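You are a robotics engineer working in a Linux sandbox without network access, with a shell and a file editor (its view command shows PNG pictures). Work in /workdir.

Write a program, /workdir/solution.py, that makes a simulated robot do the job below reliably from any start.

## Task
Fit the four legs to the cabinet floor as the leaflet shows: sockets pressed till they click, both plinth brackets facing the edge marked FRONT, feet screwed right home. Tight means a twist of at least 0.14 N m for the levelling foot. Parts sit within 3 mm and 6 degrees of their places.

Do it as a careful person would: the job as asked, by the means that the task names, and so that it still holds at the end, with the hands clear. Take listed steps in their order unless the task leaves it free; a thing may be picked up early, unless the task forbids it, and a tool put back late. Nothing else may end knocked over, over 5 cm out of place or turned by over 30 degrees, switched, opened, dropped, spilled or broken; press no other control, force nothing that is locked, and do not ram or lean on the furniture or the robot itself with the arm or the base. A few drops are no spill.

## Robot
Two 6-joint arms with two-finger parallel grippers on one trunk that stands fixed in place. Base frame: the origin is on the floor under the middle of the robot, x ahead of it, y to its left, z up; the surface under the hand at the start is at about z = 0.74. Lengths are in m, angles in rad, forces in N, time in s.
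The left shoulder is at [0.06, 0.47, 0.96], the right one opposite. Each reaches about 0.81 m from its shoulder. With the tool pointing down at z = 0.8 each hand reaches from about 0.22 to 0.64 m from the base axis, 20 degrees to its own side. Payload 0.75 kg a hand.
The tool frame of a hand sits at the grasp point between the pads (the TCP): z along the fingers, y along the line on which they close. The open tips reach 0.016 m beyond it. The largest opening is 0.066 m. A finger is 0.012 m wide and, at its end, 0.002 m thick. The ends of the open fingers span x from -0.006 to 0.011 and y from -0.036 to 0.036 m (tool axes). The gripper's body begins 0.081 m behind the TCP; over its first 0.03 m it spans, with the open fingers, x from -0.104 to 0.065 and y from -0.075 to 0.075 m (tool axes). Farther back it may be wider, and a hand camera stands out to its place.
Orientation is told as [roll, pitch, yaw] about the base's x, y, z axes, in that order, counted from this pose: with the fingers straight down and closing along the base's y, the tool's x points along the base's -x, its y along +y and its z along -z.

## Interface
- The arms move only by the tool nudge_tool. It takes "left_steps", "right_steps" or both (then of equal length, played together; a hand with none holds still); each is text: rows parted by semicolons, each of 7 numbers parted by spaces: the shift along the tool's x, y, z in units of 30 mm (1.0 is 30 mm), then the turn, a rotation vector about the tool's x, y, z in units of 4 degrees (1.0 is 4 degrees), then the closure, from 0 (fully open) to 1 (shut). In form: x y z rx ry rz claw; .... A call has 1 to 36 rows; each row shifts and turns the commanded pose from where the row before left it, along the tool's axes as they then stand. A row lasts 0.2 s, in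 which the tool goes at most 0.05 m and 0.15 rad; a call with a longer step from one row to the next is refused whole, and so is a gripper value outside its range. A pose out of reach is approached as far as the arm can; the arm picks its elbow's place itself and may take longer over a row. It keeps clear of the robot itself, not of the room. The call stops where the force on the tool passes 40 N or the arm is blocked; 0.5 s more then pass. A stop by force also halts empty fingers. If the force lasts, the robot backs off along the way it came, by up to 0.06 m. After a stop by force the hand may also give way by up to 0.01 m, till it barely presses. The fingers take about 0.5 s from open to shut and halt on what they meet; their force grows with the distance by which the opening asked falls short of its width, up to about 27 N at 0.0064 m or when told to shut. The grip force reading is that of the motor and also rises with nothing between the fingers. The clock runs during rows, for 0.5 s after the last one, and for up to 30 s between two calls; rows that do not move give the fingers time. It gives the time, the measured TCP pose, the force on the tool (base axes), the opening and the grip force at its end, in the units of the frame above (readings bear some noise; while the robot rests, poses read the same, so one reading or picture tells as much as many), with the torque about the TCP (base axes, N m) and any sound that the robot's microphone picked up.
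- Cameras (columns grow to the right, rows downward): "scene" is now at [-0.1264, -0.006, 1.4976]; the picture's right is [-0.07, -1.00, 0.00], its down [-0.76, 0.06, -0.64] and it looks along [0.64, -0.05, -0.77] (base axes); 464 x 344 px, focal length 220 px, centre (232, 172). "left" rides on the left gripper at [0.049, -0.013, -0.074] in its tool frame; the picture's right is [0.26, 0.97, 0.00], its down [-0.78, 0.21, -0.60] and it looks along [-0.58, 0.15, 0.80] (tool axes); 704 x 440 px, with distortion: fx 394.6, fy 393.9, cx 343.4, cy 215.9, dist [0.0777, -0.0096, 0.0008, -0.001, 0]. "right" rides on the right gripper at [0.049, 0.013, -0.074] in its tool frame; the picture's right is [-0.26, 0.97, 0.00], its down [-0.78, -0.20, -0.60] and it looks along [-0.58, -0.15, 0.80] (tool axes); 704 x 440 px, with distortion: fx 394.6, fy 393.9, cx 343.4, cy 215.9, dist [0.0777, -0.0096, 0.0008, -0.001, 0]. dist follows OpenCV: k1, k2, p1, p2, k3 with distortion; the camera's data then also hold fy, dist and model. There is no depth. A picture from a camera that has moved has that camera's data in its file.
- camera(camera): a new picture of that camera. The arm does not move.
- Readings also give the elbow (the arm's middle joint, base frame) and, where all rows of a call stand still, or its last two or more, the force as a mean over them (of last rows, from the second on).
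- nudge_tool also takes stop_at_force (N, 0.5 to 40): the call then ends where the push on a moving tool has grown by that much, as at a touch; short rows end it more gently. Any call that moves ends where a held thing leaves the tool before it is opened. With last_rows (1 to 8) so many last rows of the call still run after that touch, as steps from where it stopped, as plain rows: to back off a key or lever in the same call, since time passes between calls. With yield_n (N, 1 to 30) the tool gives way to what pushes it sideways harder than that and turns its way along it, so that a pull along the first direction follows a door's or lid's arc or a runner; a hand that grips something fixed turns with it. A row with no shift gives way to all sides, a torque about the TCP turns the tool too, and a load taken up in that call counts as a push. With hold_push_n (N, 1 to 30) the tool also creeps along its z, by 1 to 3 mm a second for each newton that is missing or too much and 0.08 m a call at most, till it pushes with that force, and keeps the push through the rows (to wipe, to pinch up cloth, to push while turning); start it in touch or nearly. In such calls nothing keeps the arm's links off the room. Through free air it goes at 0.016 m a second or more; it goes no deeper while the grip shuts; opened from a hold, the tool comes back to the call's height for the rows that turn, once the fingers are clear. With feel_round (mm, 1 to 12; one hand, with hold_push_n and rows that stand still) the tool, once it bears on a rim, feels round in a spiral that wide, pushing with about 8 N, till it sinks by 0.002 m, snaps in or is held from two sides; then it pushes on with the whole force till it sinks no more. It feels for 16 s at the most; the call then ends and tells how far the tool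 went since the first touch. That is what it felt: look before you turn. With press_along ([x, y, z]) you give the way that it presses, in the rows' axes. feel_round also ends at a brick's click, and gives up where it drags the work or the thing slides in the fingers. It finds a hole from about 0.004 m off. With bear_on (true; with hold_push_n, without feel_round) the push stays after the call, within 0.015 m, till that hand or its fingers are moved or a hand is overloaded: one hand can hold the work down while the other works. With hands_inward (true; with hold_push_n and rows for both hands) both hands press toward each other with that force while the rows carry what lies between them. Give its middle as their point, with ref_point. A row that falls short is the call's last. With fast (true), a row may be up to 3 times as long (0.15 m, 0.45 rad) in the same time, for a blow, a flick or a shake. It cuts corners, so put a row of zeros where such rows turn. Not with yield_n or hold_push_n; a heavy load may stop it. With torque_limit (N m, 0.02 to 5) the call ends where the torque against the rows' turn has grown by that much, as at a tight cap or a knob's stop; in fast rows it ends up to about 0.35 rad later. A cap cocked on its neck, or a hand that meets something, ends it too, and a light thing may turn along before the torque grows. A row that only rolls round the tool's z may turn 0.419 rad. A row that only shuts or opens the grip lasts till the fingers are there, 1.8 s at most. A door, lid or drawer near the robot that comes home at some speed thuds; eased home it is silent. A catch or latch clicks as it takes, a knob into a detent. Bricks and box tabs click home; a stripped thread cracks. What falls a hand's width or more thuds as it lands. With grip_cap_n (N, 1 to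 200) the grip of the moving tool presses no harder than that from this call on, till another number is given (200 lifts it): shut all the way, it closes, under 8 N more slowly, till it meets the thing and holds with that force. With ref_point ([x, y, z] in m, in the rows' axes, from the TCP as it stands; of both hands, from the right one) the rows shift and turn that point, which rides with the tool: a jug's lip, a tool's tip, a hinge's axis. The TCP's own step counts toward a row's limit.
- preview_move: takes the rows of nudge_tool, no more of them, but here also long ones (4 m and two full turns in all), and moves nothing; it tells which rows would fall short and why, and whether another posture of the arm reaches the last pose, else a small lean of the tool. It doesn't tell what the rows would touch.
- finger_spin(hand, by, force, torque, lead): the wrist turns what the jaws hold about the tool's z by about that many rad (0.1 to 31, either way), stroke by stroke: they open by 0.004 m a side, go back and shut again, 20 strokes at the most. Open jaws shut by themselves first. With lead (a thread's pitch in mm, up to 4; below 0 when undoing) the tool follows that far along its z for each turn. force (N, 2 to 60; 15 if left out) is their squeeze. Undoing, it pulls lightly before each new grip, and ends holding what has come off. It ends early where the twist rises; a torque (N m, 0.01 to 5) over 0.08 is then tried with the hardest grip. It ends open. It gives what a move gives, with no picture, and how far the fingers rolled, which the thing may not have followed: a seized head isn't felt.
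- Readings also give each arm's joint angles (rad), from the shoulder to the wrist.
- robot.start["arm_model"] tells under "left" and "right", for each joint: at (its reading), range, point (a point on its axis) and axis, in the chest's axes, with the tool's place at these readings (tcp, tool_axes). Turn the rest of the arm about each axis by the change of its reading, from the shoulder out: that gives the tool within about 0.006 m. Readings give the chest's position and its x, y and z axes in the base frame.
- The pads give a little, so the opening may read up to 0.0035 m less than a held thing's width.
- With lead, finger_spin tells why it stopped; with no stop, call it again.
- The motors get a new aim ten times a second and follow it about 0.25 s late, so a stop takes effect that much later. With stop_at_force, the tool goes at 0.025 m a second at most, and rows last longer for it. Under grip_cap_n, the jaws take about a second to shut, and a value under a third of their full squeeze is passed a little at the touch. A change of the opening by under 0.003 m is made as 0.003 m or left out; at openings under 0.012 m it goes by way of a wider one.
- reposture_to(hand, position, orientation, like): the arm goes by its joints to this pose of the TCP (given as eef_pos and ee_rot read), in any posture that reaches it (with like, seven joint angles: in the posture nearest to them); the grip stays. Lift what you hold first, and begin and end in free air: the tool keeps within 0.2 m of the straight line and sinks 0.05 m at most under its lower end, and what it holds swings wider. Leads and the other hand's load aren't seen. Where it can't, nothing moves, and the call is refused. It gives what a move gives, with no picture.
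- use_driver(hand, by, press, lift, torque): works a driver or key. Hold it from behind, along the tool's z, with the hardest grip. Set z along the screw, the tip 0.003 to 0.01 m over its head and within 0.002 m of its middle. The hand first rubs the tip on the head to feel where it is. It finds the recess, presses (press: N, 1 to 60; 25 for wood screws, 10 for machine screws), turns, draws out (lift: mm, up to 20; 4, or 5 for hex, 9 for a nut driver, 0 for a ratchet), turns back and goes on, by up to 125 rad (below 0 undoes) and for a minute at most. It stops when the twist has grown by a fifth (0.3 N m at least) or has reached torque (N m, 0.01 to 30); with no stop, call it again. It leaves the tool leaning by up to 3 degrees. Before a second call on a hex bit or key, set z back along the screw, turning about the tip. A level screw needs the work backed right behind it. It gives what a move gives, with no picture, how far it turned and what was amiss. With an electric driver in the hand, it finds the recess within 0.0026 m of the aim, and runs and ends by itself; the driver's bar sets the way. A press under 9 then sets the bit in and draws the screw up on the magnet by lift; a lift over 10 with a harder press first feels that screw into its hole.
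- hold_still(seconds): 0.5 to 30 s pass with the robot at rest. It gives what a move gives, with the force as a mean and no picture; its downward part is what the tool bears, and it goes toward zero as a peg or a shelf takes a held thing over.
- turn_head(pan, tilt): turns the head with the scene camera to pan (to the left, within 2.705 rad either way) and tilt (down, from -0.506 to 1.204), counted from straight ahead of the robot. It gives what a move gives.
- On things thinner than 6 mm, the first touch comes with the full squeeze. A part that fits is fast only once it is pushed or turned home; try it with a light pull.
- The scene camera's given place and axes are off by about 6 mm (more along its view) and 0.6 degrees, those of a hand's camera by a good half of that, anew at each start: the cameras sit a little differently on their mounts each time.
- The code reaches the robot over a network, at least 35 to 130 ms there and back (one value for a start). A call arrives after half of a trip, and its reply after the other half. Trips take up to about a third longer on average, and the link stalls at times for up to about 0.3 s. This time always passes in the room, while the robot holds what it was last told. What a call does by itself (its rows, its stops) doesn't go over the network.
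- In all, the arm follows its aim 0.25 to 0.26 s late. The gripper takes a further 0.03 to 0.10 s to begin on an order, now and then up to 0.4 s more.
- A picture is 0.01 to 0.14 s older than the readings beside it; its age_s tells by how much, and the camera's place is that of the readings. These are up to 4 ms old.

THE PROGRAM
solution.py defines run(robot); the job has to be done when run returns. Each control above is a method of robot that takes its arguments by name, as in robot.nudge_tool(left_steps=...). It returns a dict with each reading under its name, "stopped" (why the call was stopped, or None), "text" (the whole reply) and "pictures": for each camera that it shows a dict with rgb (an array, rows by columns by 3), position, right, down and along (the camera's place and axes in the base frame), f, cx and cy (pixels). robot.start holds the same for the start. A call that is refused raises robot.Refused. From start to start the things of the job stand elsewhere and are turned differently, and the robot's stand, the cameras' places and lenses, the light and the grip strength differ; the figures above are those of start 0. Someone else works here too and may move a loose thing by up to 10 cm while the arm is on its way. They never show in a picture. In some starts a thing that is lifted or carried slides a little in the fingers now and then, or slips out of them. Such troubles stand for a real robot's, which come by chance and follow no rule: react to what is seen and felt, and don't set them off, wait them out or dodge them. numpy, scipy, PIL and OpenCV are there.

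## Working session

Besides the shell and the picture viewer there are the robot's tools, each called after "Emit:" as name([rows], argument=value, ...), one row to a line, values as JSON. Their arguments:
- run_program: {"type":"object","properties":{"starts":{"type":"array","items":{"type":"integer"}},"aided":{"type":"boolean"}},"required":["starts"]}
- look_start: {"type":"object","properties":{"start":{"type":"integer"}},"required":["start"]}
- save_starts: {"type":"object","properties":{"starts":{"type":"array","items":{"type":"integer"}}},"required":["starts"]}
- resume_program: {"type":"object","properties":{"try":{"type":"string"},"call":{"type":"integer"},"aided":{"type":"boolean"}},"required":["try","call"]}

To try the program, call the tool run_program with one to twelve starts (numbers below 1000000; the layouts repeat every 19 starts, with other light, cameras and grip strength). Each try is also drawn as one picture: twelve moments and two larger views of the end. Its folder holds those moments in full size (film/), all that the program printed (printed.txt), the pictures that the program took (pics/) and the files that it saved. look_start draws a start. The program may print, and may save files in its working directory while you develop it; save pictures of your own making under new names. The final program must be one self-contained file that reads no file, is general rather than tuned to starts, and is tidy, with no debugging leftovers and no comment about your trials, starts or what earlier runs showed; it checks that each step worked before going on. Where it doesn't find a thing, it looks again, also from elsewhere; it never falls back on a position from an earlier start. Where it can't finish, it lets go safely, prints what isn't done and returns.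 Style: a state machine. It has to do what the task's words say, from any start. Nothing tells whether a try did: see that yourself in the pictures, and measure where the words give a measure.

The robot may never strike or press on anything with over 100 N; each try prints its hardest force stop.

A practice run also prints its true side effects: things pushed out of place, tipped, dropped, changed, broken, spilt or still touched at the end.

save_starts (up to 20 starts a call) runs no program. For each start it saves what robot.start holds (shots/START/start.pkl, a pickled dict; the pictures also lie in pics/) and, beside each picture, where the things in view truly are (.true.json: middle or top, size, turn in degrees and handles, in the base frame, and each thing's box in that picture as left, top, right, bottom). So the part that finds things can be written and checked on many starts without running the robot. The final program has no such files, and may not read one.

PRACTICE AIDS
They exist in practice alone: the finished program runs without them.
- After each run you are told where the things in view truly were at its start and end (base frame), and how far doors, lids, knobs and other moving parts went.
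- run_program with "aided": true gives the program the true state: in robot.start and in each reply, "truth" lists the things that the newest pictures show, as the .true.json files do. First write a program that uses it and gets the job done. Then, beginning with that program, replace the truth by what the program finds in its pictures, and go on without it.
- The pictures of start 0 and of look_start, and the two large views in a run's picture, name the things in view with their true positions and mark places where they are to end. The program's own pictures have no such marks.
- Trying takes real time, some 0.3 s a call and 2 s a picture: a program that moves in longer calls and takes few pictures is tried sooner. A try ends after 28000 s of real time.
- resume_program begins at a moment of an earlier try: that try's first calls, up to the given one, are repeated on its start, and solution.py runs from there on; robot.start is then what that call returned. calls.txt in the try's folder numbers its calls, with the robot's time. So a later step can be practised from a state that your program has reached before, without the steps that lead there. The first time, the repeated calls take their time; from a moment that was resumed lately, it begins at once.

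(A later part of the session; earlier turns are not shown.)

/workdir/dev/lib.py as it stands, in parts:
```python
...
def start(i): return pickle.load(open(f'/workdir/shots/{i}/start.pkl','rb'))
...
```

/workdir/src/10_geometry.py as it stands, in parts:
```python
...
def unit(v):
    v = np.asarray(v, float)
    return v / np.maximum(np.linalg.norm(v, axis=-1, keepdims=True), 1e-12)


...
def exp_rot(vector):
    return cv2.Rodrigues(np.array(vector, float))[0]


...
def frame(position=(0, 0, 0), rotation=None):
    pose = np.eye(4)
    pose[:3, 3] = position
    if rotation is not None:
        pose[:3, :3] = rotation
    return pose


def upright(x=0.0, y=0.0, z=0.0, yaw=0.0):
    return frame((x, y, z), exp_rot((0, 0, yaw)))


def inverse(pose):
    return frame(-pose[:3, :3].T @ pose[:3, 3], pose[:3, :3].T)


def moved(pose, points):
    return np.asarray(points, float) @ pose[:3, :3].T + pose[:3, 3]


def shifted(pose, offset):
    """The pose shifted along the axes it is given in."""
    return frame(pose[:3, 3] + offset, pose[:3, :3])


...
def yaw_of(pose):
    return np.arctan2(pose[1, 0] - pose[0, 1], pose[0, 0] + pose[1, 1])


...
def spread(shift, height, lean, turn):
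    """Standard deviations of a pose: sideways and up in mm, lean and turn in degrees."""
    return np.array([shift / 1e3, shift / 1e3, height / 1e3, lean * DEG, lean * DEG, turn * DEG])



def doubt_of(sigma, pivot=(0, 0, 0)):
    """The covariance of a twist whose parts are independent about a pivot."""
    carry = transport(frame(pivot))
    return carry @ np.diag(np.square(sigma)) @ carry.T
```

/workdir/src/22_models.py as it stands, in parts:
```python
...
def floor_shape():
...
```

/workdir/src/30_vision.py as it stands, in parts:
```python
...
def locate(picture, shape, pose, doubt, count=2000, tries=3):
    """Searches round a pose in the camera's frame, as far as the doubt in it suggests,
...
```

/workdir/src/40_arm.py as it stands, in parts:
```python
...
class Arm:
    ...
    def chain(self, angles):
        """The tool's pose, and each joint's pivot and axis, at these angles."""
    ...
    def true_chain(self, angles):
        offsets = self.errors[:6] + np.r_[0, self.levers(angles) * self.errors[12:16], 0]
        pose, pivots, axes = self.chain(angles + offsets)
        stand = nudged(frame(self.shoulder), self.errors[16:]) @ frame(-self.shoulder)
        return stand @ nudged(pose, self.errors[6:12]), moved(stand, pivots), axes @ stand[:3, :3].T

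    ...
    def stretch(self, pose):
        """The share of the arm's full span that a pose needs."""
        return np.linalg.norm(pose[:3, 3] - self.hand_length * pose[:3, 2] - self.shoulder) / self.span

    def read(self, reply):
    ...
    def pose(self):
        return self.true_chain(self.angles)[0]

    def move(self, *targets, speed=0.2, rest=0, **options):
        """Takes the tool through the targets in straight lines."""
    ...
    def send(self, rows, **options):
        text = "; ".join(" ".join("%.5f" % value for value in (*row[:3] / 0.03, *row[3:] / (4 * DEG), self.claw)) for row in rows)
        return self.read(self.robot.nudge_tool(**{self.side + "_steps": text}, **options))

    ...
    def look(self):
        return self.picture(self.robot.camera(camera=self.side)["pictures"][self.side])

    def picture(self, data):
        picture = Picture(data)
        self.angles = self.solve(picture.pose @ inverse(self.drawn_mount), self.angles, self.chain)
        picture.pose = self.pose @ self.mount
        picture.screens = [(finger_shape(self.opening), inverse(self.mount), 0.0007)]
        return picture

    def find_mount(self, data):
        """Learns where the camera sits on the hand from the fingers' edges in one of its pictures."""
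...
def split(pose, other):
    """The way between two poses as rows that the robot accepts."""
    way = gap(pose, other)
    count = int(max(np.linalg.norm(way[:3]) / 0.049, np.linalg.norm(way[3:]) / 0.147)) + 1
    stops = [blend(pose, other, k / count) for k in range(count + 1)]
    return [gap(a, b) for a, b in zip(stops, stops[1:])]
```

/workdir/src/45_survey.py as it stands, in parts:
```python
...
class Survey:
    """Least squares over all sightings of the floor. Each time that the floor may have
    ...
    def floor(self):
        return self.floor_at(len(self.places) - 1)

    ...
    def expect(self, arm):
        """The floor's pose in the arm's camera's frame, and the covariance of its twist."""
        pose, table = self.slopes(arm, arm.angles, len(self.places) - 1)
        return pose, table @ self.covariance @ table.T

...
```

View /workdir/tmp/m.png

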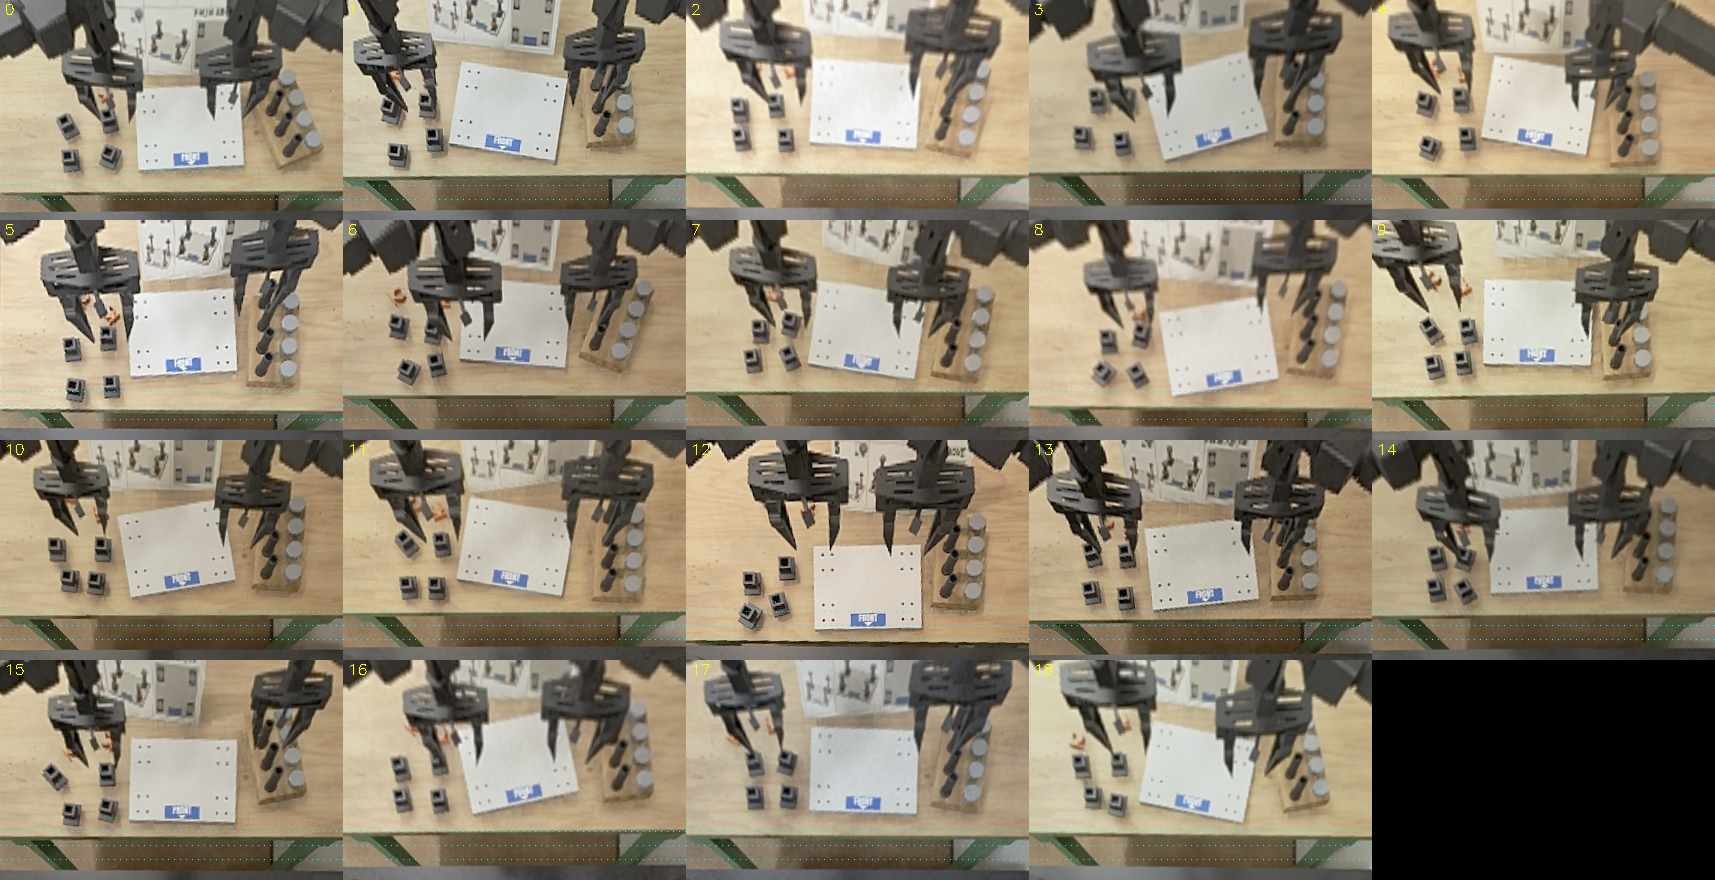

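```bash
cd /workdir; for d in runs/002_start1 runs/004_start0 runs/006_start1; do echo $d; cut -c1-230 $d/printed.txt | head -24; done
```

```text
runs/002_start1
runs/004_start0
go left [0.35 0.35 1.05] -> [0.3504, 0.3483, 1.0463] [-0.007, 0.005, 0.0] [2.6, -1.5, 0.6] 0.066 2.3 None
go right [ 0.55 -0.14  0.9 ] -> [0.5445, -0.1398, 0.8989] [0.01, -0.482, 0.294] [-2.7, -2.5, 0.0] 0.066 4.8 None
go right [ 0.66 -0.14  0.82] -> [0.6613, -0.1381, 0.8191] [-0.002, -0.599, 0.3] [-5.9, -2.6, 0.0] 0.066 6.3 None
go right [ 0.66 -0.06  0.82] -> [0.6655, -0.081, 0.8481] [0.005, -0.644, 0.509] [-13.6, -9.2, 4.4] 0.066 7.5 None
go right [ 0.7  -0.16  0.96] -> [0.69, -0.1482, 0.9106] [-0.028, -0.641, 0.19] [0.2, -0.2, 0.1] 0.066 9.1 None
go right [ 0.7  -0.07  0.96] -> [0.6926, -0.1464, 0.9117] [-0.017, -0.658, 0.182] [0.6, 0.7, -0.5] 0.066 9.9 None
go right [ 0.4 -0.2  0.9] -> [0.4043, -0.2033, 0.9012] [-0.005, -0.012, 0.007] [2.9, 2.5, -0.8] 0.066 12.6 None
raw right 0.0333 0 0 0 0 0 0 -> [0.4022, -0.2041, 0.9008] [-0.007, -0.003, 0.005] [4.0, 2.4, -0.3] 0.066 13.4 None
raw right 0.0333 0 0 0 0 0 0 -> [0.4017, -0.2044, 0.901] [-0.007, -0.003, 0.003] [3.1, 2.2, -0.6] 0.066 14.1 None
raw right 0.0333 0 0 0 0 0 0 -> [0.4005, -0.2052, 0.9009] [-0.007, -0.003, 0.002] [3.6, 1.3, -0.8] 0.066 14.8 None
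raw right 0.0333 0 0 0 0 0 0 -> [0.3995, -0.2047, 0.9008] [-0.007, -0.003, 0.002] [3.8, 1.3, -1.3] 0.066 15.6 None
raw right 0.0333 0 0 0 0 0 0 -> [0.3983, -0.2045, 0.9004] [-0.007, -0.003, 0.002] [3.6, 3.0, -0.3] 0.066 16.3 None
raw right 0.0333 0 0 0 0 0 0 -> [0.3978, -0.204, 0.9013] [-0.007, -0.005, 0.002] [4.2, 2.4, -0.6] 0.066 17.1 None
raw right 0.0333 0 0 0 0 0 0 -> [0.3966, -0.2048, 0.9011] [-0.007, -0.003, 0.002] [3.3, 2.3, -0.8] 0.066 17.8 None
raw right 0.0333 0 0 0 0 0 0 -> [0.3954, -0.2046, 0.9018] [-0.007, -0.003, 0.002] [2.9, 2.8, -0.5] 0.066 18.5 None
raw right 0 0.0333 0 0 0 0 0 -> [0.3945, -0.2037, 0.9018] [-0.007, -0.003, 0.002] [2.2, 1.3, -1.4] 0.066 19.3 None
raw right 0 0.0333 0 0 0 0 0 -> [0.3944, -0.2036, 0.9018] [-0.007, -0.003, 0.002] [2.1, 0.2, -1.1] 0.066 20.0 None
raw right 0 0.0333 0 0 0 0 0 -> [0.3939, -0.2028, 0.902] [-0.007, -0.003, 0.002] [0.2, -0.7, -0.9] 0.066 20.8 None
raw right 0 0.0333 0 0 0 0 0 -> [0.393, -0.2017, 0.902] [-0.007, -0.003, 0.002] [0.1, -0.5, 0.2] 0.066 21.5 None
raw right 0 0.0333 0 0 0 0 0 -> [0.3928, -0.2014, 0.9021] [-0.007, -0.003, 0.002] [-0.6, 0.0, -0.5] 0.066 22.2 None
raw right 0 0.0333 0 0 0 0 0 -> [0.3922, -0.2011, 0.9022] [-0.007, -0.003, 0.002] [-0.4, -0.9, -0.3] 0.066 23.0 None
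raw right 0 0.0333 0 0 0 0 0 -> [0.3916, -0.2001, 0.9024] [-0.007, -0.003, 0.002] [-1.8, -2.1, -0.9] 0.066 23.7 None
raw right 0 0.0333 0 0 0 0 0 -> [0.3915, -0.1995, 0.9029] [-0.005, -0.004, 0.002] [-1.5, -2.3, -0.3] 0.066 24.5 None
raw right 0 0 0.0333 0 0 0 0 -> [0.3917, -0.1991, 0.9032] [-0.005, -0.005, 0.002] [-0.6, -1.3, -0.5] 0.066 25.2 None
runs/006_start1
go left [0.47 0.13 0.85] -> [0.4658, 0.1264, 0.85] [0.005, 0.007, -0.003] [-3.1, 2.4, 0.4] 0.0 2.0 None
go right [ 0.47 -0.14  0.85] -> [0.467, -0.1395, 0.8529] [-0.005, 0.009, 0.002] [-2.9, -2.1, -0.1] 0.0 3.7 None
go left [0.47  0.13  0.785] -> [0.473, 0.1292, 0.7916] [-0.007, -0.01, 0.002] [0.4, -0.2, 1.4] 0.0 5.7 None
go right [ 0.47  -0.14   0.785] -> [0.4737, -0.1361, 0.7873] [0.007, -0.009, 0.002] [0.0, 1.0, 1.5] 0.0 7.6 None
go left [0.47 0.13 0.76] -> [0.4714, 0.131, 0.7717] [-0.003, -0.006, 0.0] [2.4, -2.4, 1.5] 0.0 10.1 stopped in row 9 (left hand): the force on the tool changed by as much as was asked; the commanded pose now lies on the row's line
go right [ 0.47 -0.14  0.76] -> [0.4741, -0.1363, 0.7744] [0.011, -0.012, 0.0] [-3.7, -1.4, 0.3] 0.0 12.5 stopped in row 9 (right hand): the force on the tool changed by as much as was asked; the commanded pose now lies on the row
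[([0.549, 0.004, 0.749], -100.0)]
time_s: 16.1
left_eef_pos: [0.4521, 0.1336, 0.7715]
left_ee_rot: [-0.024, -0.035, 0.016]
left_wrist_force: [6.5, -1.7, 8.1]
left_ft_torque: [0.03, 0.01, -0.02]
left_opening: 0.0
left_gripper_force: 23.9
left_joint angles: [0.71, 0.784, 0.0, 1.347, -0.007, 0.969, 0.73]
left_elbow: [0.2519, 0.304, 1.1309]
right_eef_pos: [0.4569, -0.1365, 0.7744]
right_ee_rot: [0.037, -0.052, -0.012]
right_wrist_force: [9.7, 3.5, 5.3]
right_ft_torque: [-0.02, -0.07, 0.04]
right_opening: 0.0
right_gripper_force: 22.8
right_joint angles: [0.702, 0.771, 0.0, 1.36, -0.007, 0.948, 0.716]
right_elbow: [0.2517, -0.3071, 1.133]cut: runs/002_start1/printed.txt: No such file or directory
```

```bash
cd /workdir; cat > dev/xp.py <<'E'
import sys; sys.path.insert(0,'/workdir/dev')
from lib import *
FL=floor_shape()
def tpose(t,z): return upright(t['centre'][0],t['centre'][1],z,(t['yaw']+90)*DEG)
def tool_at(p,yaw=0.,tilt=0.,toward=None):
    R=exp_rot((0,0,yaw))@exp_rot((0,-tilt,0))@TOOL_DOWN
    return frame(p,R)
def f6(t): return np.round(t*np.r_[[1e3]*3,[1/DEG]*3],2)
class Tap:
    def __init__(s,robot): s.r=robot; s.start=robot.start; s.Refused=robot.Refused; s.n=0; s.truth=robot.start.get('truth'); s.log=open('trace.txt','w')
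    def __getattr__(s,name):
        def call(**k):
            t=time.time(); r=getattr(s.r,name)(**k); s.n+=1
            if r.get('truth'): s.truth=r['truth']
            extra=[l for l in r['text'].split('\n') if not any(l.startswith(x) for x in ('left_','right_','time_s','chest','head pan','truth')) and 'joints allow' not in l]
            a={x:(v if not x.endswith('steps') else len(v.split(';'))) for x,v in k.items()}
            h='left' if 'left_steps' in k or k.get('hand')=='left' else 'right'
            s.log.write('%d %.1fs %s %s %s | %s\n'%(s.n,time.time()-t,name,a,[r.get(h+x) for x in('_eef_pos','_wrist_force','_ft_torque','_opening')] if name!='camera' else '',' '.join(extra)[:400] if name!='camera' else '')); s.log.flush()
            return r
        return call
class X:
    def __init__(s,robot,load=None):
        s.robot=robot=Tap(robot)
        if load:
            s.arms,s.S=pickle.load(open(load,'rb'))
            for a in s.arms: a.robot=robot; a.read(robot.start) if a.side+'_eef_pos' in robot.start else None
            s.L,s.R=s.arms; return
        s.arms=[Arm(robot,'left'),Arm(robot,'right')]; s.L,s.R=s.arms
        W=tpose(s.things('cabinet floor')[0],0.758)
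        s.S=Survey(s.arms,(W[0,3],W[1,3],yaw_of(W)),0.758)
        for a in s.arms:
            a.find_mount(robot.start['pictures'][a.side]); s.sight(a,a.picture(robot.start['pictures'][a.side]))
    def save(s,name):
        for a in s.arms: a.robot=None; a.reply=None
        pickle.dump((s.arms,s.S),open(name,'wb')); print('saved',name,'call',s.robot.n)
        for a in s.arms: a.robot=s.robot
    def things(s,name): return [t for t in s.robot.truth if t['name']==name]
    def scene(s,name=None):
        s.robot.camera(camera='scene'); return [(t['centre'],t['yaw'],t['tilt']) for t in s.things(name or 'cabinet floor')]
    def sight(s,a,pic=None,quiet=True):
        pic=pic or a.look(); p,c=s.S.expect(a)
        f=locate(pic,FL,p,2*c+doubt_of(spread(1,1,0.3,0.3)),count=6000 if np.trace(c[:3,:3])>1e-4 else 500)
        m=inverse(a.mount)
        if not quiet: print('sight',a.side,'%.2f %3.0f'%(f.match,f.support),f6(gap(inverse(p)@m,inverse(f.pose)@m)))
        if f.match>0.6 and f.support>40: s.S.add(a,f); pic.pose=a.pose@a.mount
        return pic
    def calibrate(s):
        for a in s.arms:
            o=s.R if a is s.L else s.L; w=a.sign
            o.move(tool_at((0.30,-w*0.33,1.0)))
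            B=s.S.floor
            for p,yaw,tilt in (((-0.15,0.1,0.14),-30,0),((-0.10,0.13,0.08),-10,12),((-0.14,0.04,0.07),25,0),((-0.05,0.14,0.12),-60,10),((-0.16,0.12,0.06),0,0)):
                P=moved(B,np.array(p)*(1,w,1)); T=tool_at(P,w*yaw*DEG,tilt*DEG)
                while a.stretch(T)>0.97: T=shifted(T,0.01*unit((a.shoulder-T[:3,3])*(1,1,0)))
                a.move(T,rest=1); s.sight(a,quiet=False)
E
cat > solution.py <<'E'
import sys; sys.path.insert(0,'/workdir/dev')
from xp import *
def txt(a,d,n):
    R=a.chain(a.angles+SAG)[0][:3,:3]; v=R.T@np.array(d)/n/0.03
    return ';'.join(['%.4f %.4f %.4f 0 0 0 1'%tuple(v)]*n)
def run(robot):
    x=X(robot); x.calibrate(); L,R=x.arms
    L.move(tool_at((0.33,0.25,0.95))); R.move(tool_at((0.33,-0.25,0.95)))
    x.save('cal.pkl')
    B=x.S.floor
    for a in x.arms:
        a.claw=1
        T=tool_at(moved(B,(-0.06,0.11*a.sign,0.016+0.01)),-a.sign*0.0,0.0)
        a.move(shifted(T,(0,0,0.05)),T)
        for i in range(5): print('settle',f6(gap(T,a.pose))); a.move(T,rest=1)
        a.move(shifted(T,(0,0,-0.02)),speed=0.02,stop_at_force=4); print('touch z',a.pose[2,3]-0.016-B[2,3],a.force)
    print(x.scene())
    for F,d in ((5,(-0.02,0,0)),(10,(-0.02,0,0)),(18,(-0.02,0,0)),(28,(-0.02,0,0)),(15,(0.02,0,0)),(15,(-0.04,0,0))):
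        p=[a.pose for a in x.arms]
        r=x.robot.nudge_tool(left_steps='0 0 0 0 0 0 1;'*5+txt(L,d,10),right_steps='0 0 0 0 0 0 1;'*5+txt(R,d,10),hold_push_n=F)
        for a in x.arms: a.read(r)
        print(F,[((a.pose-q)[:3,3]*1e3).round(1) for a,q in zip(x.arms,p)],L.force,R.force,x.scene(),r['stopped'])
E
echo ok
```

```text
ok
```

Emit:
run_program(starts=[1], aided=true)

```text
start 1: the program ran to its end; ended at 72 s after 51 calls; force stops 0; side effects: cl floor is still touched; picture: runs/010_start1/film.png
truly, at the start (base frame, m): cabinet floor middle [0.549, 0.004, 0.749], turned -100.0 degrees; leg tube middle [0.469, -0.301, 0.788], turned -86.0 degrees; leg tube middle [0.543, -0.296, 0.788], turned -86.0 degrees; leg tube middle [0.618, -0.291, 0.788], turned -86.0 degrees; leg tube middle [0.693, -0.286, 0.788], turned -86.0 degrees; plinth bracket middle [0.669, 0.277, 0.748], turned -74.0 degrees; plinth bracket middle [0.694, 0.387, 0.748], turned -105.0 degrees; leg socket middle [0.454, 0.256, 0.76], turned -88.0 degrees; levelling foot middle [0.474, -0.385, 0.767], turned -86.0 degrees; leg socket middle [0.403, 0.38, 0.76], turned -98.0 degrees; levelling foot middle [0.549, -0.38, 0.767], turned -86.0 degrees; leg socket middle [0.567, 0.277, 0.76], turned -96.0 degrees; levelling foot middle [0.624, -0.375, 0.767], turned -86.0 degrees; leg socket middle [0.549, 0.399, 0.76], turned -107.0 degrees; levelling foot middle [0.699, -0.37, 0.767], turned -86.0 degrees; leg rack middle [0.584, -0.336, 0.754], turned -86.0 degrees
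truly, at the end (base frame, m): cabinet floor middle [0.535, 0.002, 0.749], turned -101.0 degrees; leg tube middle [0.469, -0.301, 0.788], turned -86.0 degrees; leg tube middle [0.543, -0.296, 0.788], turned -86.0 degrees; leg tube middle [0.618, -0.291, 0.788], turned -86.0 degrees; leg tube middle [0.693, -0.286, 0.788], turned -86.0 degrees; plinth bracket middle [0.669, 0.277, 0.748], turned -74.0 degrees; leg socket middle [0.454, 0.256, 0.76], turned -88.0 degrees; levelling foot middle [0.474, -0.385, 0.767], turned -86.0 degrees; leg socket middle [0.403, 0.38, 0.76], turned -98.0 degrees; levelling foot middle [0.549, -0.38, 0.767], turned -86.0 degrees; leg socket middle [0.567, 0.277, 0.76], turned -96.0 degrees; leg socket middle [0.549, 0.399, 0.76], turned -107.0 degrees; levelling foot middle [0.699, -0.37, 0.767], turned -86.0 degrees; leg rack middle [0.584, -0.336, 0.754], turned -86.0 degrees; cabinet leg leaflet middle [0.876, 0.042, 0.873], turned -97.0 degrees
sight left 0.98 249 [ 1.5  -2.19 -0.31  0.11 -0.13  0.04]
sight left 0.94 141 [ 0.52 -0.1  -0.18 -0.08 -0.04  0.1 ]
sight left 0.98 176 [ 0.23 -0.11 -0.02 -0.02 -0.06 -0.07]
sight left 0.97 176 [0.41 0.12 0.54 0.06 0.02 0.03]
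sight left 0.98 159 [ 0.05 -0.13  0.05 -0.02  0.    0.07]
sight right 0.98 242 [ 0.14 -1.24 -1.42 -0.09  0.18 -0.01]
sight right 0.97 149 [-0.78 -0.31 -0.16  0.1   0.04  0.08]
sight right 0.97 111 [ 0.51 -0.68 -0.16  0.02  0.15 -0.  ]
sight right 0.96 198 [-0.23 -0.27  0.02  0.03  0.01 -0.03]
sight right 0.97 114 [-0.12 -0.07 -0.11 -0.02 -0.07  0.  ]
saved cal.pkl call 24
settle [-2.64 -2.73 -1.98  0.19  0.12  0.13]
settle [-0.02 -0.46  3.5  -0.23  0.5   0.21]
settle [ 2.1   1.94  9.07 -0.59  0.62 -0.17]
settle [ 0.28  0.51 -1.3  -0.04 -0.12  0.05]
settle [ 0.58 -0.2  -3.73  0.07  0.12 -0.03]
touch z 0.00037609960956286326 [-1.3  0.7  1.3]
settle [ 7.83 -0.16  9.25  0.69  1.14 -0.02]
settle [ 6.74 -2.17  9.51  1.1   0.99 -0.08]
settle [-1.55  0.05  1.91 -0.06  0.18 -0.01]
settle [-3.35  0.66 -2.06 -0.29 -0.69 -0.02]
settle [ 0.45 -0.24 -0.99  0.07  0.07 -0.07]
touch z -0.0005711195846099804 [-0.9 -0.9 -0.3]
[([0.549, 0.004, 0.749], -100.0, 0)]
5 [array([-7.2,  2.9,  0.3]), array([-5.7, -1.3,  0.2])] [ 5.5 -2.7  5.2] [7.2 2.6 6.6] [([0.549, 0.004, 0.749], -100.0, 0)] None
10 [array([-10. ,   2.2,   0.3]), array([-11.3,  -1.2,  -0.1])] [ 7.3 -2.3 10.6] [ 7.8  2.7 10.4] [([0.549, 0.004, 0.749], -100.0, 0)] None
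18 [array([-7.9,  1. ,  0.2]), array([-7.3,  0.3,  0.1])] [ 9.9 -2.3 18. ] [10.5  1.7 17.4] [([0.549, 0.004, 0.749], -100.0, 0)] None
28 [array([-0.6,  0.7,  0.3]), array([-1.4, -0.5,  0.3])] [15.5 -2.7 27.7] [14.9  1.2 27.6] [([0.549, 0.004, 0.749], -100.0, 0)] None
15 [array([-16. ,  -1.1,  -0.7]), array([-17.9,   1.6,  -0.9])] [-1.8  6.6 20.2] [-1.3 -7.3 19.9] [([0.548, 0.004, 0.749], -100.0, 0)] None
15 [array([-28.5,   0.3,  -0. ]), array([-19.3,  -1.5,   0.3])] [ 8.1 -0.8 15.9] [11.6  1.5 14.1] [([0.535, 0.002, 0.749], -101.0, 0)] None
```

```bash
cd /workdir; python3 - <<'E'
import sys; sys.path.insert(0,'dev')
from lib import *
L=pickle.load(open('runs/008_start1/log.pkl','rb'))
print(len(L),len(L[0]))
prev=None
for e in L[:400]:
    tag,t,qc,q=e[:4]
    if prev is not None: print(tag[:14].ljust(14),'%5.1f'%t,'dcmd',np.round((qc-prev[0])*1e3).astype(int),'dq',np.round((q-prev[1])*1e3).astype(int),'play',np.round((qc-q)*1e3).astype(int))
    prev=(qc,q)
E
grep -n nudge runs/010_start1/trace.txt | sed -n 15,29p | cut -c1-330
```

```text
104 5
hold             2.8 dcmd [0 0 0 0 0 0] dq [ 0  2  2  0 -4  2] play [ 3 -7 -3  4 -1  1]
hold             4.3 dcmd [0 0 0 0 0 0] dq [ 0  1 -1  1  2 -1] play [ 3 -8 -3  3 -2  1]
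hold             5.9 dcmd [0 0 0 0 0 0] dq [ 0  0  1  0 -1  0] play [ 3 -8 -4  3 -1  1]
zero             6.7 dcmd [0 0 0 0 0 0] dq [ 0  0  0 -1  0  1] play [ 2 -8 -4  3 -2  0]
zero             7.4 dcmd [0 0 0 0 0 0] dq [0 0 0 0 0 0] play [ 2 -8 -4  3 -1  0]
zero             8.2 dcmd [0 0 0 0 0 0] dq [ 0  0  1  0 -1  0] play [ 2 -8 -5  3 -1  0]
claw             9.2 dcmd [0 0 0 0 0 0] dq [ 0  1 -1  2  2 -1] play [ 3 -8 -4  2 -2  2]
claw            10.1 dcmd [0 0 0 0 0 0] dq [ 0  0  1  0 -1  0] play [ 3 -8 -5  2 -2  2]
claw            11.3 dcmd [0 0 0 0 0 0] dq [ 0  1  0  0 -1  0] play [ 2 -9 -5  2 -1  2]
j0              12.1 dcmd [20  0  0  0  0  0] dq [18  0  0 -2  1  0] play [ 4 -9 -5  3 -2  1]
j0              12.8 dcmd [-10   0   0   0   0   0] dq [0 1 1 2 0 0] play [ -5 -10  -6   2  -2   2]
j0              13.6 dcmd [-10   0   0   0   0   0] dq [-16   0   0   6  -1  -4] play [  0 -10  -5  -4  -2   6]
j0              14.4 dcmd [-10   0   0   0   0   0] dq [-3  0  0 -6  1  1] play [ -7 -10  -5   2  -3   5]
j0              15.1 dcmd [-10   0   0   0   0   0] dq [-12   1  -1   1   3   0] play [ -4 -11  -4   1  -7   4]
j0              15.9 dcmd [-10   0   0   0   0   0] dq [ -8  -1   3  -1 -11   0] play [ -6 -10  -7   2   5   4]
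j0              16.7 dcmd [30  0  0  0  0  0] dq [19  1  0  0  2  2] play [  5 -10  -7   2   3   2]
j1              17.5 dcmd [ 0 20  0  0  0  0] dq [ 0 12  2  1 -3  1] play [ 5 -2 -9  0  6  1]
j1              18.3 dcmd [  0 -10   0   0   0   0] dq [ 1  2 -1  0  8  0] play [  5 -15  -8   1  -2   2]
j1              19.1 dcmd [  0 -10   0   0   0   0] dq [ 0 -1 -1 -1  4  2] play [  4 -24  -7   1  -6   0]
j1              19.9 dcmd [  0 -10   0   0   0   0] dq [ 0 -1  0 -1 -5  2] play [  4 -33  -7   2  -1  -2]
j1              20.7 dcmd [  0 -10   0   0   0   0] dq [  1 -10  -1   0   4   1] play [  4 -32  -6   2  -5  -2]
j1              21.4 dcmd [  0 -10   0   0   0   0] dq [  0 -10   0   0   3  -2] play [  4 -32  -5   2  -8   0]
j1              22.2 dcmd [ 0 30  0  0  0  0] dq [ 0  3  1  1  0 -1] play [ 4 -5 -6  1 -8  1]
j2              23.0 dcmd [ 0  0 20  0  0  0] dq [ 0  2 12 -1 -2  0] play [ 4 -7  2  2 -5  0]
j2              23.8 dcmd [  0   0 -10   0   0   0] dq [ 0  2  0  1 -6  0] play [ 4 -8 -8  0  0  0]
j2              24.5 dcmd [  0   0 -10   0   0   0] dq [-1  0 -6  1  4 -1] play [  5  -8 -12   0  -4   1]
j2              25.3 dcmd [  0   0 -10   0   0   0] dq [ 2  2 -9 -5  2  8] play [  3 -10 -12   5  -5  -7]
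j2              26.1 dcmd [  0   0 -10   0   0   0] dq [  0   1 -11   1  -1  -1] play [  3 -11 -12   4  -4  -6]
j2              26.8 dcmd [  0   0 -10   0   0   0] dq [-1 -1 -6  1 -2 -2] play [  4 -10 -15   3  -2  -4]
j2              27.6 dcmd [ 0  0 30  0  0  0] dq [ 0  0 15 -1  4 -1] play [  3 -10   0   3  -6  -3]
j3              28.4 dcmd [ 0  0  0 20  0  0] dq [ 0  0  1 20 -2  0] play [  3 -11  -1   3  -4  -4]
j3              29.2 dcmd [  0   0   0 -10   0   0] dq [ 0  0  0 -3 -1  0] play [  3 -11  -1  -3  -2  -3]
j3              30.0 dcmd [  0   0   0 -10   0   0] dq [  1  -1   2 -13   1   1] play [  3 -10  -3   0  -4  -4]
j3              30.8 dcmd [  0   0   0 -10   0   0] dq [ 0  1  1 -7 -1  0] play [  3 -10  -4  -3  -3  -4]
j3              31.6 dcmd [  0   0   0 -10   0   0] dq [  0   1  -2 -13   3  -1] play [  2 -11  -2   0  -5  -3]
j3              32.4 dcmd [  0   0   0 -10   0   0] dq [ 0  0  1 -8  0  0] play [  3 -11  -3  -3  -6  -3]
j3              33.1 dcmd [ 0  0  0 30  0  0] dq [ 0  0  1 19 -5 -5] play [  3 -11  -4   8  -1   2]
j4              33.9 dcmd [ 0  0  0  0 20  0] dq [-1  0  2  8 18  1] play [  3 -11  -5   1   2   1]
j4              34.7 dcmd [  0   0   0   0 -10   0] dq [ 0  1 -1 -1 -2  1] play [  3 -12  -4   2  -7   0]
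j4              35.4 dcmd [  0   0   0   0 -10   0] dq [ 0 -1  2  0 -4 -1] play [  2 -11  -6   2 -13   2]
j4              36.2 dcmd [  0   0   0   0 -10   0] dq [  0   1  -2   0 -14   4] play [  3 -12  -4   2  -8  -2]
j4              37.0 dcmd [  0   0   0   0 -10   0] dq [  0  -1   1  -2 -12  -1] play [  3 -11  -6   4  -6  -1]
j4              37.9 dcmd [  0   0   0   0 -10   0] dq [  1   0  -1   0 -15   2] play [  2 -12  -5   4  -1  -3]
j4              38.6 dcmd [ 0  0  0  0 30  0] dq [-1  0 -1  5 30 -1] play [  2 -12  -4  -1  -1  -2]
j5              39.4 dcmd [ 0  0  0  0  0 20] dq [ 0 -1  3 -4 -2 13] play [  2 -11  -6   3   1   5]
j5              40.1 dcmd [  0   0   0   0   0 -10] dq [0 0 0 0 0 0] play [  2 -11  -6   3   1  -5]
j5              40.9 dcmd [  0   0   0   0   0 -10] dq [  0   0   0   1   2 -10] play [  2 -11  -6   2  -1  -6]
j5              41.7 dcmd [  0   0   0   0   0 -10] dq [ 0  0  0  0 -2 -2] play [  2 -12  -6   2   0 -14]
j5              42.5 dcmd [  0   0   0   0   0 -10] dq [  0   0   0   1   5 -20] play [  2 -11  -6   2  -5  -4]
j5              43.2 dcmd [  0   0   0   0   0 -10] dq [ 1  0  0 -2 -1 -8] play [  2 -12  -5   4  -4  -6]
j5              44.1 dcmd [ 0  0  0  0  0 30] dq [ 0  1 -1  0 -1 15] play [  2 -13  -4   3  -3   9]
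repost          45.8 dcmd [-221  466 -864    0  399 -220] dq [-216  464 -853    3  398 -207] play [ -3 -11 -16   0  -1  -5]
hold            47.4 dcmd [0 0 0 0 0 0] dq [ 0  0  0 -1 -1  0] play [ -3 -10 -16   1   0  -5]
hold            49.0 dcmd [0 0 0 0 0 0] dq [ 0  1 -2  0  1  0] play [ -3 -11 -14   1  -1  -5]
hold            50.5 dcmd [0 0 0 0 0 0] dq [ 0  2 -3  0  1  0] play [ -3 -13 -11   1  -2  -5]
zero            51.3 dcmd [0 0 0 0 0 0] dq [0 0 0 0 0 0] play [ -3 -13 -11   1  -2  -5]
zero            52.0 dcmd [0 0 0 0 0 0] dq [ 0  0 -1  0  0  0] play [ -3 -13 -10   1  -3  -5]
zero            52.8 dcmd [0 0 0 0 0 0] dq [ 0  0 -1  0  0  0] play [ -3 -14  -9   1  -3  -5]
claw            53.8 dcmd [0 0 0 0 0 0] dq [ 0  1 -2  1  3 -1] play [ -2 -15  -7   0  -6  -4]
claw            54.7 dcmd [0 0 0 0 0 0] dq [  0  -2   9   0 -14   0] play [ -3 -13 -16   0   8  -5]
claw            55.9 dcmd [0 0 0 0 0 0] dq [ 0  2 -8  0 13 -1] play [ -2 -15  -9   0  -5  -4]
j0              56.8 dcmd [20  0  0  0  0  0] dq [12  0  1  0 -4 -1] play [  5 -14 -10  -1  -1  -3]
j0              57.5 dcmd [-10   0   0   0   0   0] dq [ 0  1 -2 -1 -1 -2] play [ -5 -15  -8   1   0  -1]
j0              58.4 dcmd [-10   0   0   0   0   0] dq [ -9   7 -16   0  12   0] play [ -6 -23   8   1 -12  -1]
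j0              59.2 dcmd [-10   0   0   0   0   0] dq [-12   0   4   1  -3  -2] play [ -5 -23   4   0  -9   1]
j0              60.1 dcmd [-10   0   0   0   0   0] dq [-9  0  5  0 -5  0] play [ -5 -23  -1   0  -4   1]
j0              60.8 dcmd [-10   0   0   0   0   0] dq [-9 -1  0 -1 -1  0] play [ -6 -22  -1   1  -3   1]
j0              61.6 dcmd [30  0  0  0  0  0] dq [ 21  -1  13   1 -10   0] play [  3 -21 -14   0   8   1]
j1              62.5 dcmd [ 0 20  0  0  0  0] dq [ 2 10 -3  1  8  1] play [  1 -10 -11  -1  -1  -1]
j1              63.3 dcmd [  0 -10   0   0   0   0] dq [  0   5 -13   1   5   0] play [  1 -25   2  -1  -5   0]
j1              64.0 dcmd [  0 -10   0   0   0   0] dq [ 1  0  8 -1 -6 -1] play [  1 -35  -6   0   1   1]
j1              64.8 dcmd [  0 -10   0   0   0   0] dq [ 0 -3 -2 -1  4  0] play [  0 -42  -4   1  -3   1]
j1              65.6 dcmd [  0 -10   0   0   0   0] dq [ 0 -9  1 -1  1  0] play [  1 -43  -4   2  -4   1]
j1              66.3 dcmd [  0 -10   0   0   0   0] dq [ 0 -7 -5 -1  6  0] play [  1 -46   1   3 -10   1]
j1              67.1 dcmd [ 0 30  0  0  0  0] dq [ 0 -4  6  4 -9  0] play [  1 -12  -5  -1  -1   1]
j2              67.9 dcmd [ 0  0 20  0  0  0] dq [ 0 -2 25 -1 -4  2] play [  1 -10 -11   0   4  -1]
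j2              68.7 dcmd [  0   0 -10   0   0   0] dq [ 0  2 -1 -1  3  0] play [  1 -12 -19   1   1  -1]
j2              69.4 dcmd [  0   0 -10   0   0   0] dq [  0   0 -13   1  -1   0] play [  1 -12 -16   0   2  -1]
j2              70.2 dcmd [  0   0 -10   0   0   0] dq [  0   5 -22   1  13   0] play [  1 -17  -4  -1 -10  -1]
j2              70.9 dcmd [  0   0 -10   0   0   0] dq [ 0 -1  2 -1 -7 -1] play [  1 -16 -16   0  -3   1]
j2              71.7 dcmd [  0   0 -10   0   0   0] dq [  1   1 -20  -2   8   1] play [  0 -18  -6   2 -10   0]
j2              72.5 dcmd [ 0  0 30  0  0  0] dq [-1 -3 24  0 -6 -1] play [  1 -15   0   2  -4   0]
j3              73.2 dcmd [ 0  0  0 20  0  0] dq [ 0  0  2 16  0  2] play [  0 -15  -1   6  -4  -1]
j3              74.0 dcmd [  0   0   0 -10   0   0] dq [ 0  3 -3  1  7  0] play [  0 -17   2  -5 -11  -1]
j3              74.9 dcmd [  0   0   0 -10   0   0] dq [  0   7 -10 -14   5   0] play [  0 -24  11  -1 -16  -2]
j3              75.8 dcmd [  0   0   0 -10   0   0] dq [  0   0   9  -6 -11  -1] play [  0 -24   2  -4  -5  -1]
j3              76.6 dcmd [  0   0   0 -10   0   0] dq [  0   0   4 -13   1   0] play [  0 -24  -2  -2  -6  -1]
j3              77.4 dcmd [  0   0   0 -10   0   0] dq [  0  -1   2 -10  -8   0] play [  0 -23  -3  -2   1   0]
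j3              78.3 dcmd [ 0  0  0 30  0  0] dq [ 0  0 -1 24  6  0] play [  0 -24  -3   4  -5   0]
j4              79.1 dcmd [ 0  0  0  0 20  0] dq [ 0 -2  4  3  8  1] play [  1 -22  -7   1   8  -1]
j4              79.9 dcmd [  0   0   0   0 -10   0] dq [ 0  1 -3  1 -3  0] play [  1 -23  -4   0   0  -1]
j4              80.6 dcmd [  0   0   0   0 -10   0] dq [  0  -1  10   0 -16   0] play [  0 -22 -14   0   6  -2]
j4              81.4 dcmd [  0   0   0   0 -10   0] dq [ 0  1  0 -2 -9  1] play [  0 -23 -14   2   5  -2]
j4              82.3 dcmd [  0   0   0   0 -10   0] dq [ 0  0 -2 -1  1  0] play [  0 -23 -12   2  -6  -2]
j4              83.2 dcmd [  0   0   0   0 -10   0] dq [  0   0   1   2 -19   0] play [  0 -23 -12   0   2  -2]
j4              84.0 dcmd [ 0  0  0  0 30  0] dq [ 0  1 -3  1 36  0] play [  0 -24  -9   0  -4  -2]
j5              84.8 dcmd [ 0  0  0  0  0 20] dq [ 0 -1  2 -1 -6 17] play [  0 -22 -11   1   2   2]
j5              85.5 dcmd [  0   0   0   0   0 -10] dq [ 0  0  0  0  0 -6] play [  0 -22 -11   1   2  -2]
j5              86.3 dcmd [  0   0   0   0   0 -10] dq [ 0  1 -2  1  0 -5] play [  0 -23  -9   1   2  -7]
j5              87.0 dcmd [  0   0   0   0   0 -10] dq [  0   0   2   1  -3 -14] play [  0 -23 -11   0   6  -3]
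j5              87.8 dcmd [  0   0   0   0   0 -10] dq [ 0 -2  8  0 -5 -7] play [  0 -21 -19   1  11  -6]
j5              88.6 dcmd [  0   0   0   0   0 -10] dq [ 0  1  0  0  4 -9] play [  0 -22 -19   0   7  -7]
j5              89.3 dcmd [ 0  0  0  0  0 30] dq [ 0 -1  3  1 -2 16] play [  0 -21 -22   0   9   7]
25:25 1.9s nudge_tool {'left_steps': 9} [[0.5116, 0.1208, 0.7837], [0.8, 0.0, 0.3], [0.04, 0.03, -0.03], 0.0] | 
26:26 0.8s nudge_tool {'left_steps': 2} [[0.509, 0.1231, 0.7783], [2.6, -3.0, 0.3], [0.0, 0.06, 0.02], 0.0] | 
27:27 0.7s nudge_tool {'left_steps': 2} [[0.5069, 0.1255, 0.7728], [5.2, -3.5, -1.0], [0.02, 0.07, -0.04], 0.0] | 
28:28 0.7s nudge_tool {'left_steps': 2} [[0.5087, 0.124, 0.7831], [3.2, -2.0, -1.8], [0.02, -0.05, -0.02], 0.0] | 
29:29 0.7s nudge_tool {'left_steps': 2} [[0.5084, 0.1233, 0.7855], [-5.1, 2.9, 1.0], [0.01, -0.03, 0.04], 0.0] | 
30:30 0.6s nudge_tool {'left_steps': 2} [[0.5106, 0.1214, 0.7851], [0.0, 0.8, 1.8], [0.0, 0.05, 0.01], 0.0] | 
31:31 1.4s nudge_tool {'left_steps': 6, 'stop_at_force': 4} [[0.5098, 0.1232, 0.7721], [-1.3, 0.7, 1.3], [-0.01, 0.01, 0.0], 0.0] | stopped in row 5 (left hand): the force on the tool changed by as much as was asked; the commanded pose now lies on the row's line, as far along as the tool got
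32:32 1.7s nudge_tool {'right_steps': 8} [[0.4612, -0.0935, 0.776], [0.8, 0.1, 0.3], [-0.05, -0.01, 0.05], 0.0] | 
33:33 0.7s nudge_tool {'right_steps': 2} [[0.4623, -0.0955, 0.7757], [0.4, -0.6, -1.8], [0.04, -0.04, -0.01], 0.0] | 
34:34 0.7s nudge_tool {'right_steps': 2} [[0.4706, -0.0933, 0.7834], [-0.6, -1.0, -2.0], [0.03, -0.01, -0.03], 0.0] | 
35:35 0.7s nudge_tool {'right_steps': 2} [[0.4724, -0.0927, 0.7874], [5.2, 3.8, -1.3], [-0.02, 0.06, 0.01], 0.0] | 
36:36 0.7s nudge_tool {'right_steps': 2} [[0.4686, -0.0936, 0.7863], [0.4, 0.5, 0.0], [-0.01, -0.02, 0.06], 0.0] | 
37:37 0.7s nudge_tool {'right_steps': 2} [[0.4688, -0.0932, 0.7847], [-3.2, -3.1, 1.0], [-0.02, -0.02, 0.01], 0.0] | 
38:38 1.1s nudge_tool {'right_steps': 5, 'stop_at_force': 4} [[0.4681, -0.093, 0.7747], [-0.9, -0.9, -0.3], [0.0, 0.0, 0.01], 0.0] | stopped in row 4 (right hand): the force on the tool changed by as much as was asked; the commanded pose now lies on the row's line, as far along as the tool got
40:40 4.0s nudge_tool {'left_steps': 15, 'right_steps': 15, 'hold_push_n': 5} [[0.5026, 0.1259, 0.7723], [5.5, -2.7, 5.2], [-0.01, 0.09, -0.01], 0.0] | 
```

```bash
cd /workdir; cat > solution.py <<'E'
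import sys; sys.path.insert(0,'/workdir/dev')
from xp import *
def run(robot):
    x=X(robot,'/workdir/runs/010_start1/cal.pkl'); L,R=x.arms; log=[]
    for p in ((0.50,0.13,0.82),(0.40,0.16,0.82)):
        T=tool_at(p); L.move(shifted(T,(0,0,0.03)),T,rest=2)
        for kind,n in (('zero',3),('tiny',10),('long',5),('down',8)):
            for i in range(n):
                row={'zero':[np.zeros(6)]*2,'tiny':[np.r_[0,0,1e-5*(-1)**i,0,0,0]],'long':[np.r_[0,0,1e-5*(-1)**i,0,0,0]]+[np.zeros(6)]*5,'down':[np.r_[0,0,2e-3,0,0,0]]}[kind]
                r=L.send(row); a=L.angles; pic=L.look(); b=L.angles
                pp,c=x.S.expect(L); f=locate(pic,FL,pp,2*c+doubt_of(spread(1,1,0.3,0.3)),count=300)
                log.append((kind,np.array(r['left_joint angles'])[JOINTS],a,b,L.true_chain(a)[0],L.true_chain(b)[0],x.S.floor@inverse(f.pose)@inverse(L.mount),T))
    pickle.dump(log,open('log.pkl','wb'))
E
cat > tmp/j.py <<'E'
import sys; sys.path.insert(0,'dev')
from xp import *
np.set_printoptions(precision=1,linewidth=220,floatmode='fixed')
L=pickle.load(open(sys.argv[1],'rb'))
for n,(k,q,a,b,A,B,V,T) in enumerate(L):
    if n%26==0: q0=q; print(q)
    print(k,((q-q0)*1e3).round().astype(int),((a-q0)*1e3).round().astype(int),'eef',f6(gap(T,A))[:5],'cam',f6(gap(T,B))[:5],'vis',f6(gap(T,V))[:5])
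E
```

```text
(no output)
```

Emit:
resume_program(try="010_start1", call=24, aided=true)

```text
start 1: the program ran to its end; ended at 94 s after 106 calls; force stops 0; side effects: none; picture: runs/011_start1/film.png
truly, at the start (base frame, m): cabinet floor middle [0.549, 0.004, 0.749], turned -100.0 degrees; leg tube middle [0.469, -0.301, 0.788], turned -86.0 degrees; leg tube middle [0.543, -0.296, 0.788], turned -86.0 degrees; leg tube middle [0.618, -0.291, 0.788], turned -86.0 degrees; leg tube middle [0.693, -0.286, 0.788], turned -86.0 degrees; plinth bracket middle [0.669, 0.277, 0.748], turned -74.0 degrees; plinth bracket middle [0.694, 0.387, 0.748], turned -105.0 degrees; leg socket middle [0.454, 0.256, 0.76], turned -88.0 degrees; levelling foot middle [0.474, -0.385, 0.767], turned -86.0 degrees; leg socket middle [0.403, 0.38, 0.76], turned -98.0 degrees; levelling foot middle [0.549, -0.38, 0.767], turned -86.0 degrees; leg socket middle [0.567, 0.277, 0.76], turned -96.0 degrees; levelling foot middle [0.624, -0.375, 0.767], turned -86.0 degrees; leg socket middle [0.549, 0.399, 0.76], turned -107.0 degrees; levelling foot middle [0.699, -0.37, 0.767], turned -86.0 degrees; leg rack middle [0.584, -0.336, 0.754], turned -86.0 degrees
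truly, at the end (base frame, m): cabinet floor middle [0.549, 0.004, 0.749], turned -100.0 degrees; leg tube middle [0.469, -0.301, 0.788], turned -86.0 degrees; leg tube middle [0.543, -0.296, 0.788], turned -86.0 degrees; leg tube middle [0.618, -0.291, 0.788], turned -86.0 degrees; leg tube middle [0.693, -0.286, 0.788], turned -86.0 degrees; leg socket middle [0.454, 0.256, 0.76], turned -88.0 degrees; levelling foot middle [0.474, -0.385, 0.767], turned -86.0 degrees; leg socket middle [0.403, 0.38, 0.76], turned -98.0 degrees; levelling foot middle [0.549, -0.38, 0.767], turned -86.0 degrees; leg socket middle [0.567, 0.277, 0.76], turned -96.0 degrees; levelling foot middle [0.624, -0.375, 0.767], turned -86.0 degrees; leg socket middle [0.549, 0.399, 0.76], turned -107.0 degrees; levelling foot middle [0.699, -0.37, 0.767], turned -86.0 degrees; leg rack middle [0.584, -0.336, 0.754], turned -86.0 degrees
```

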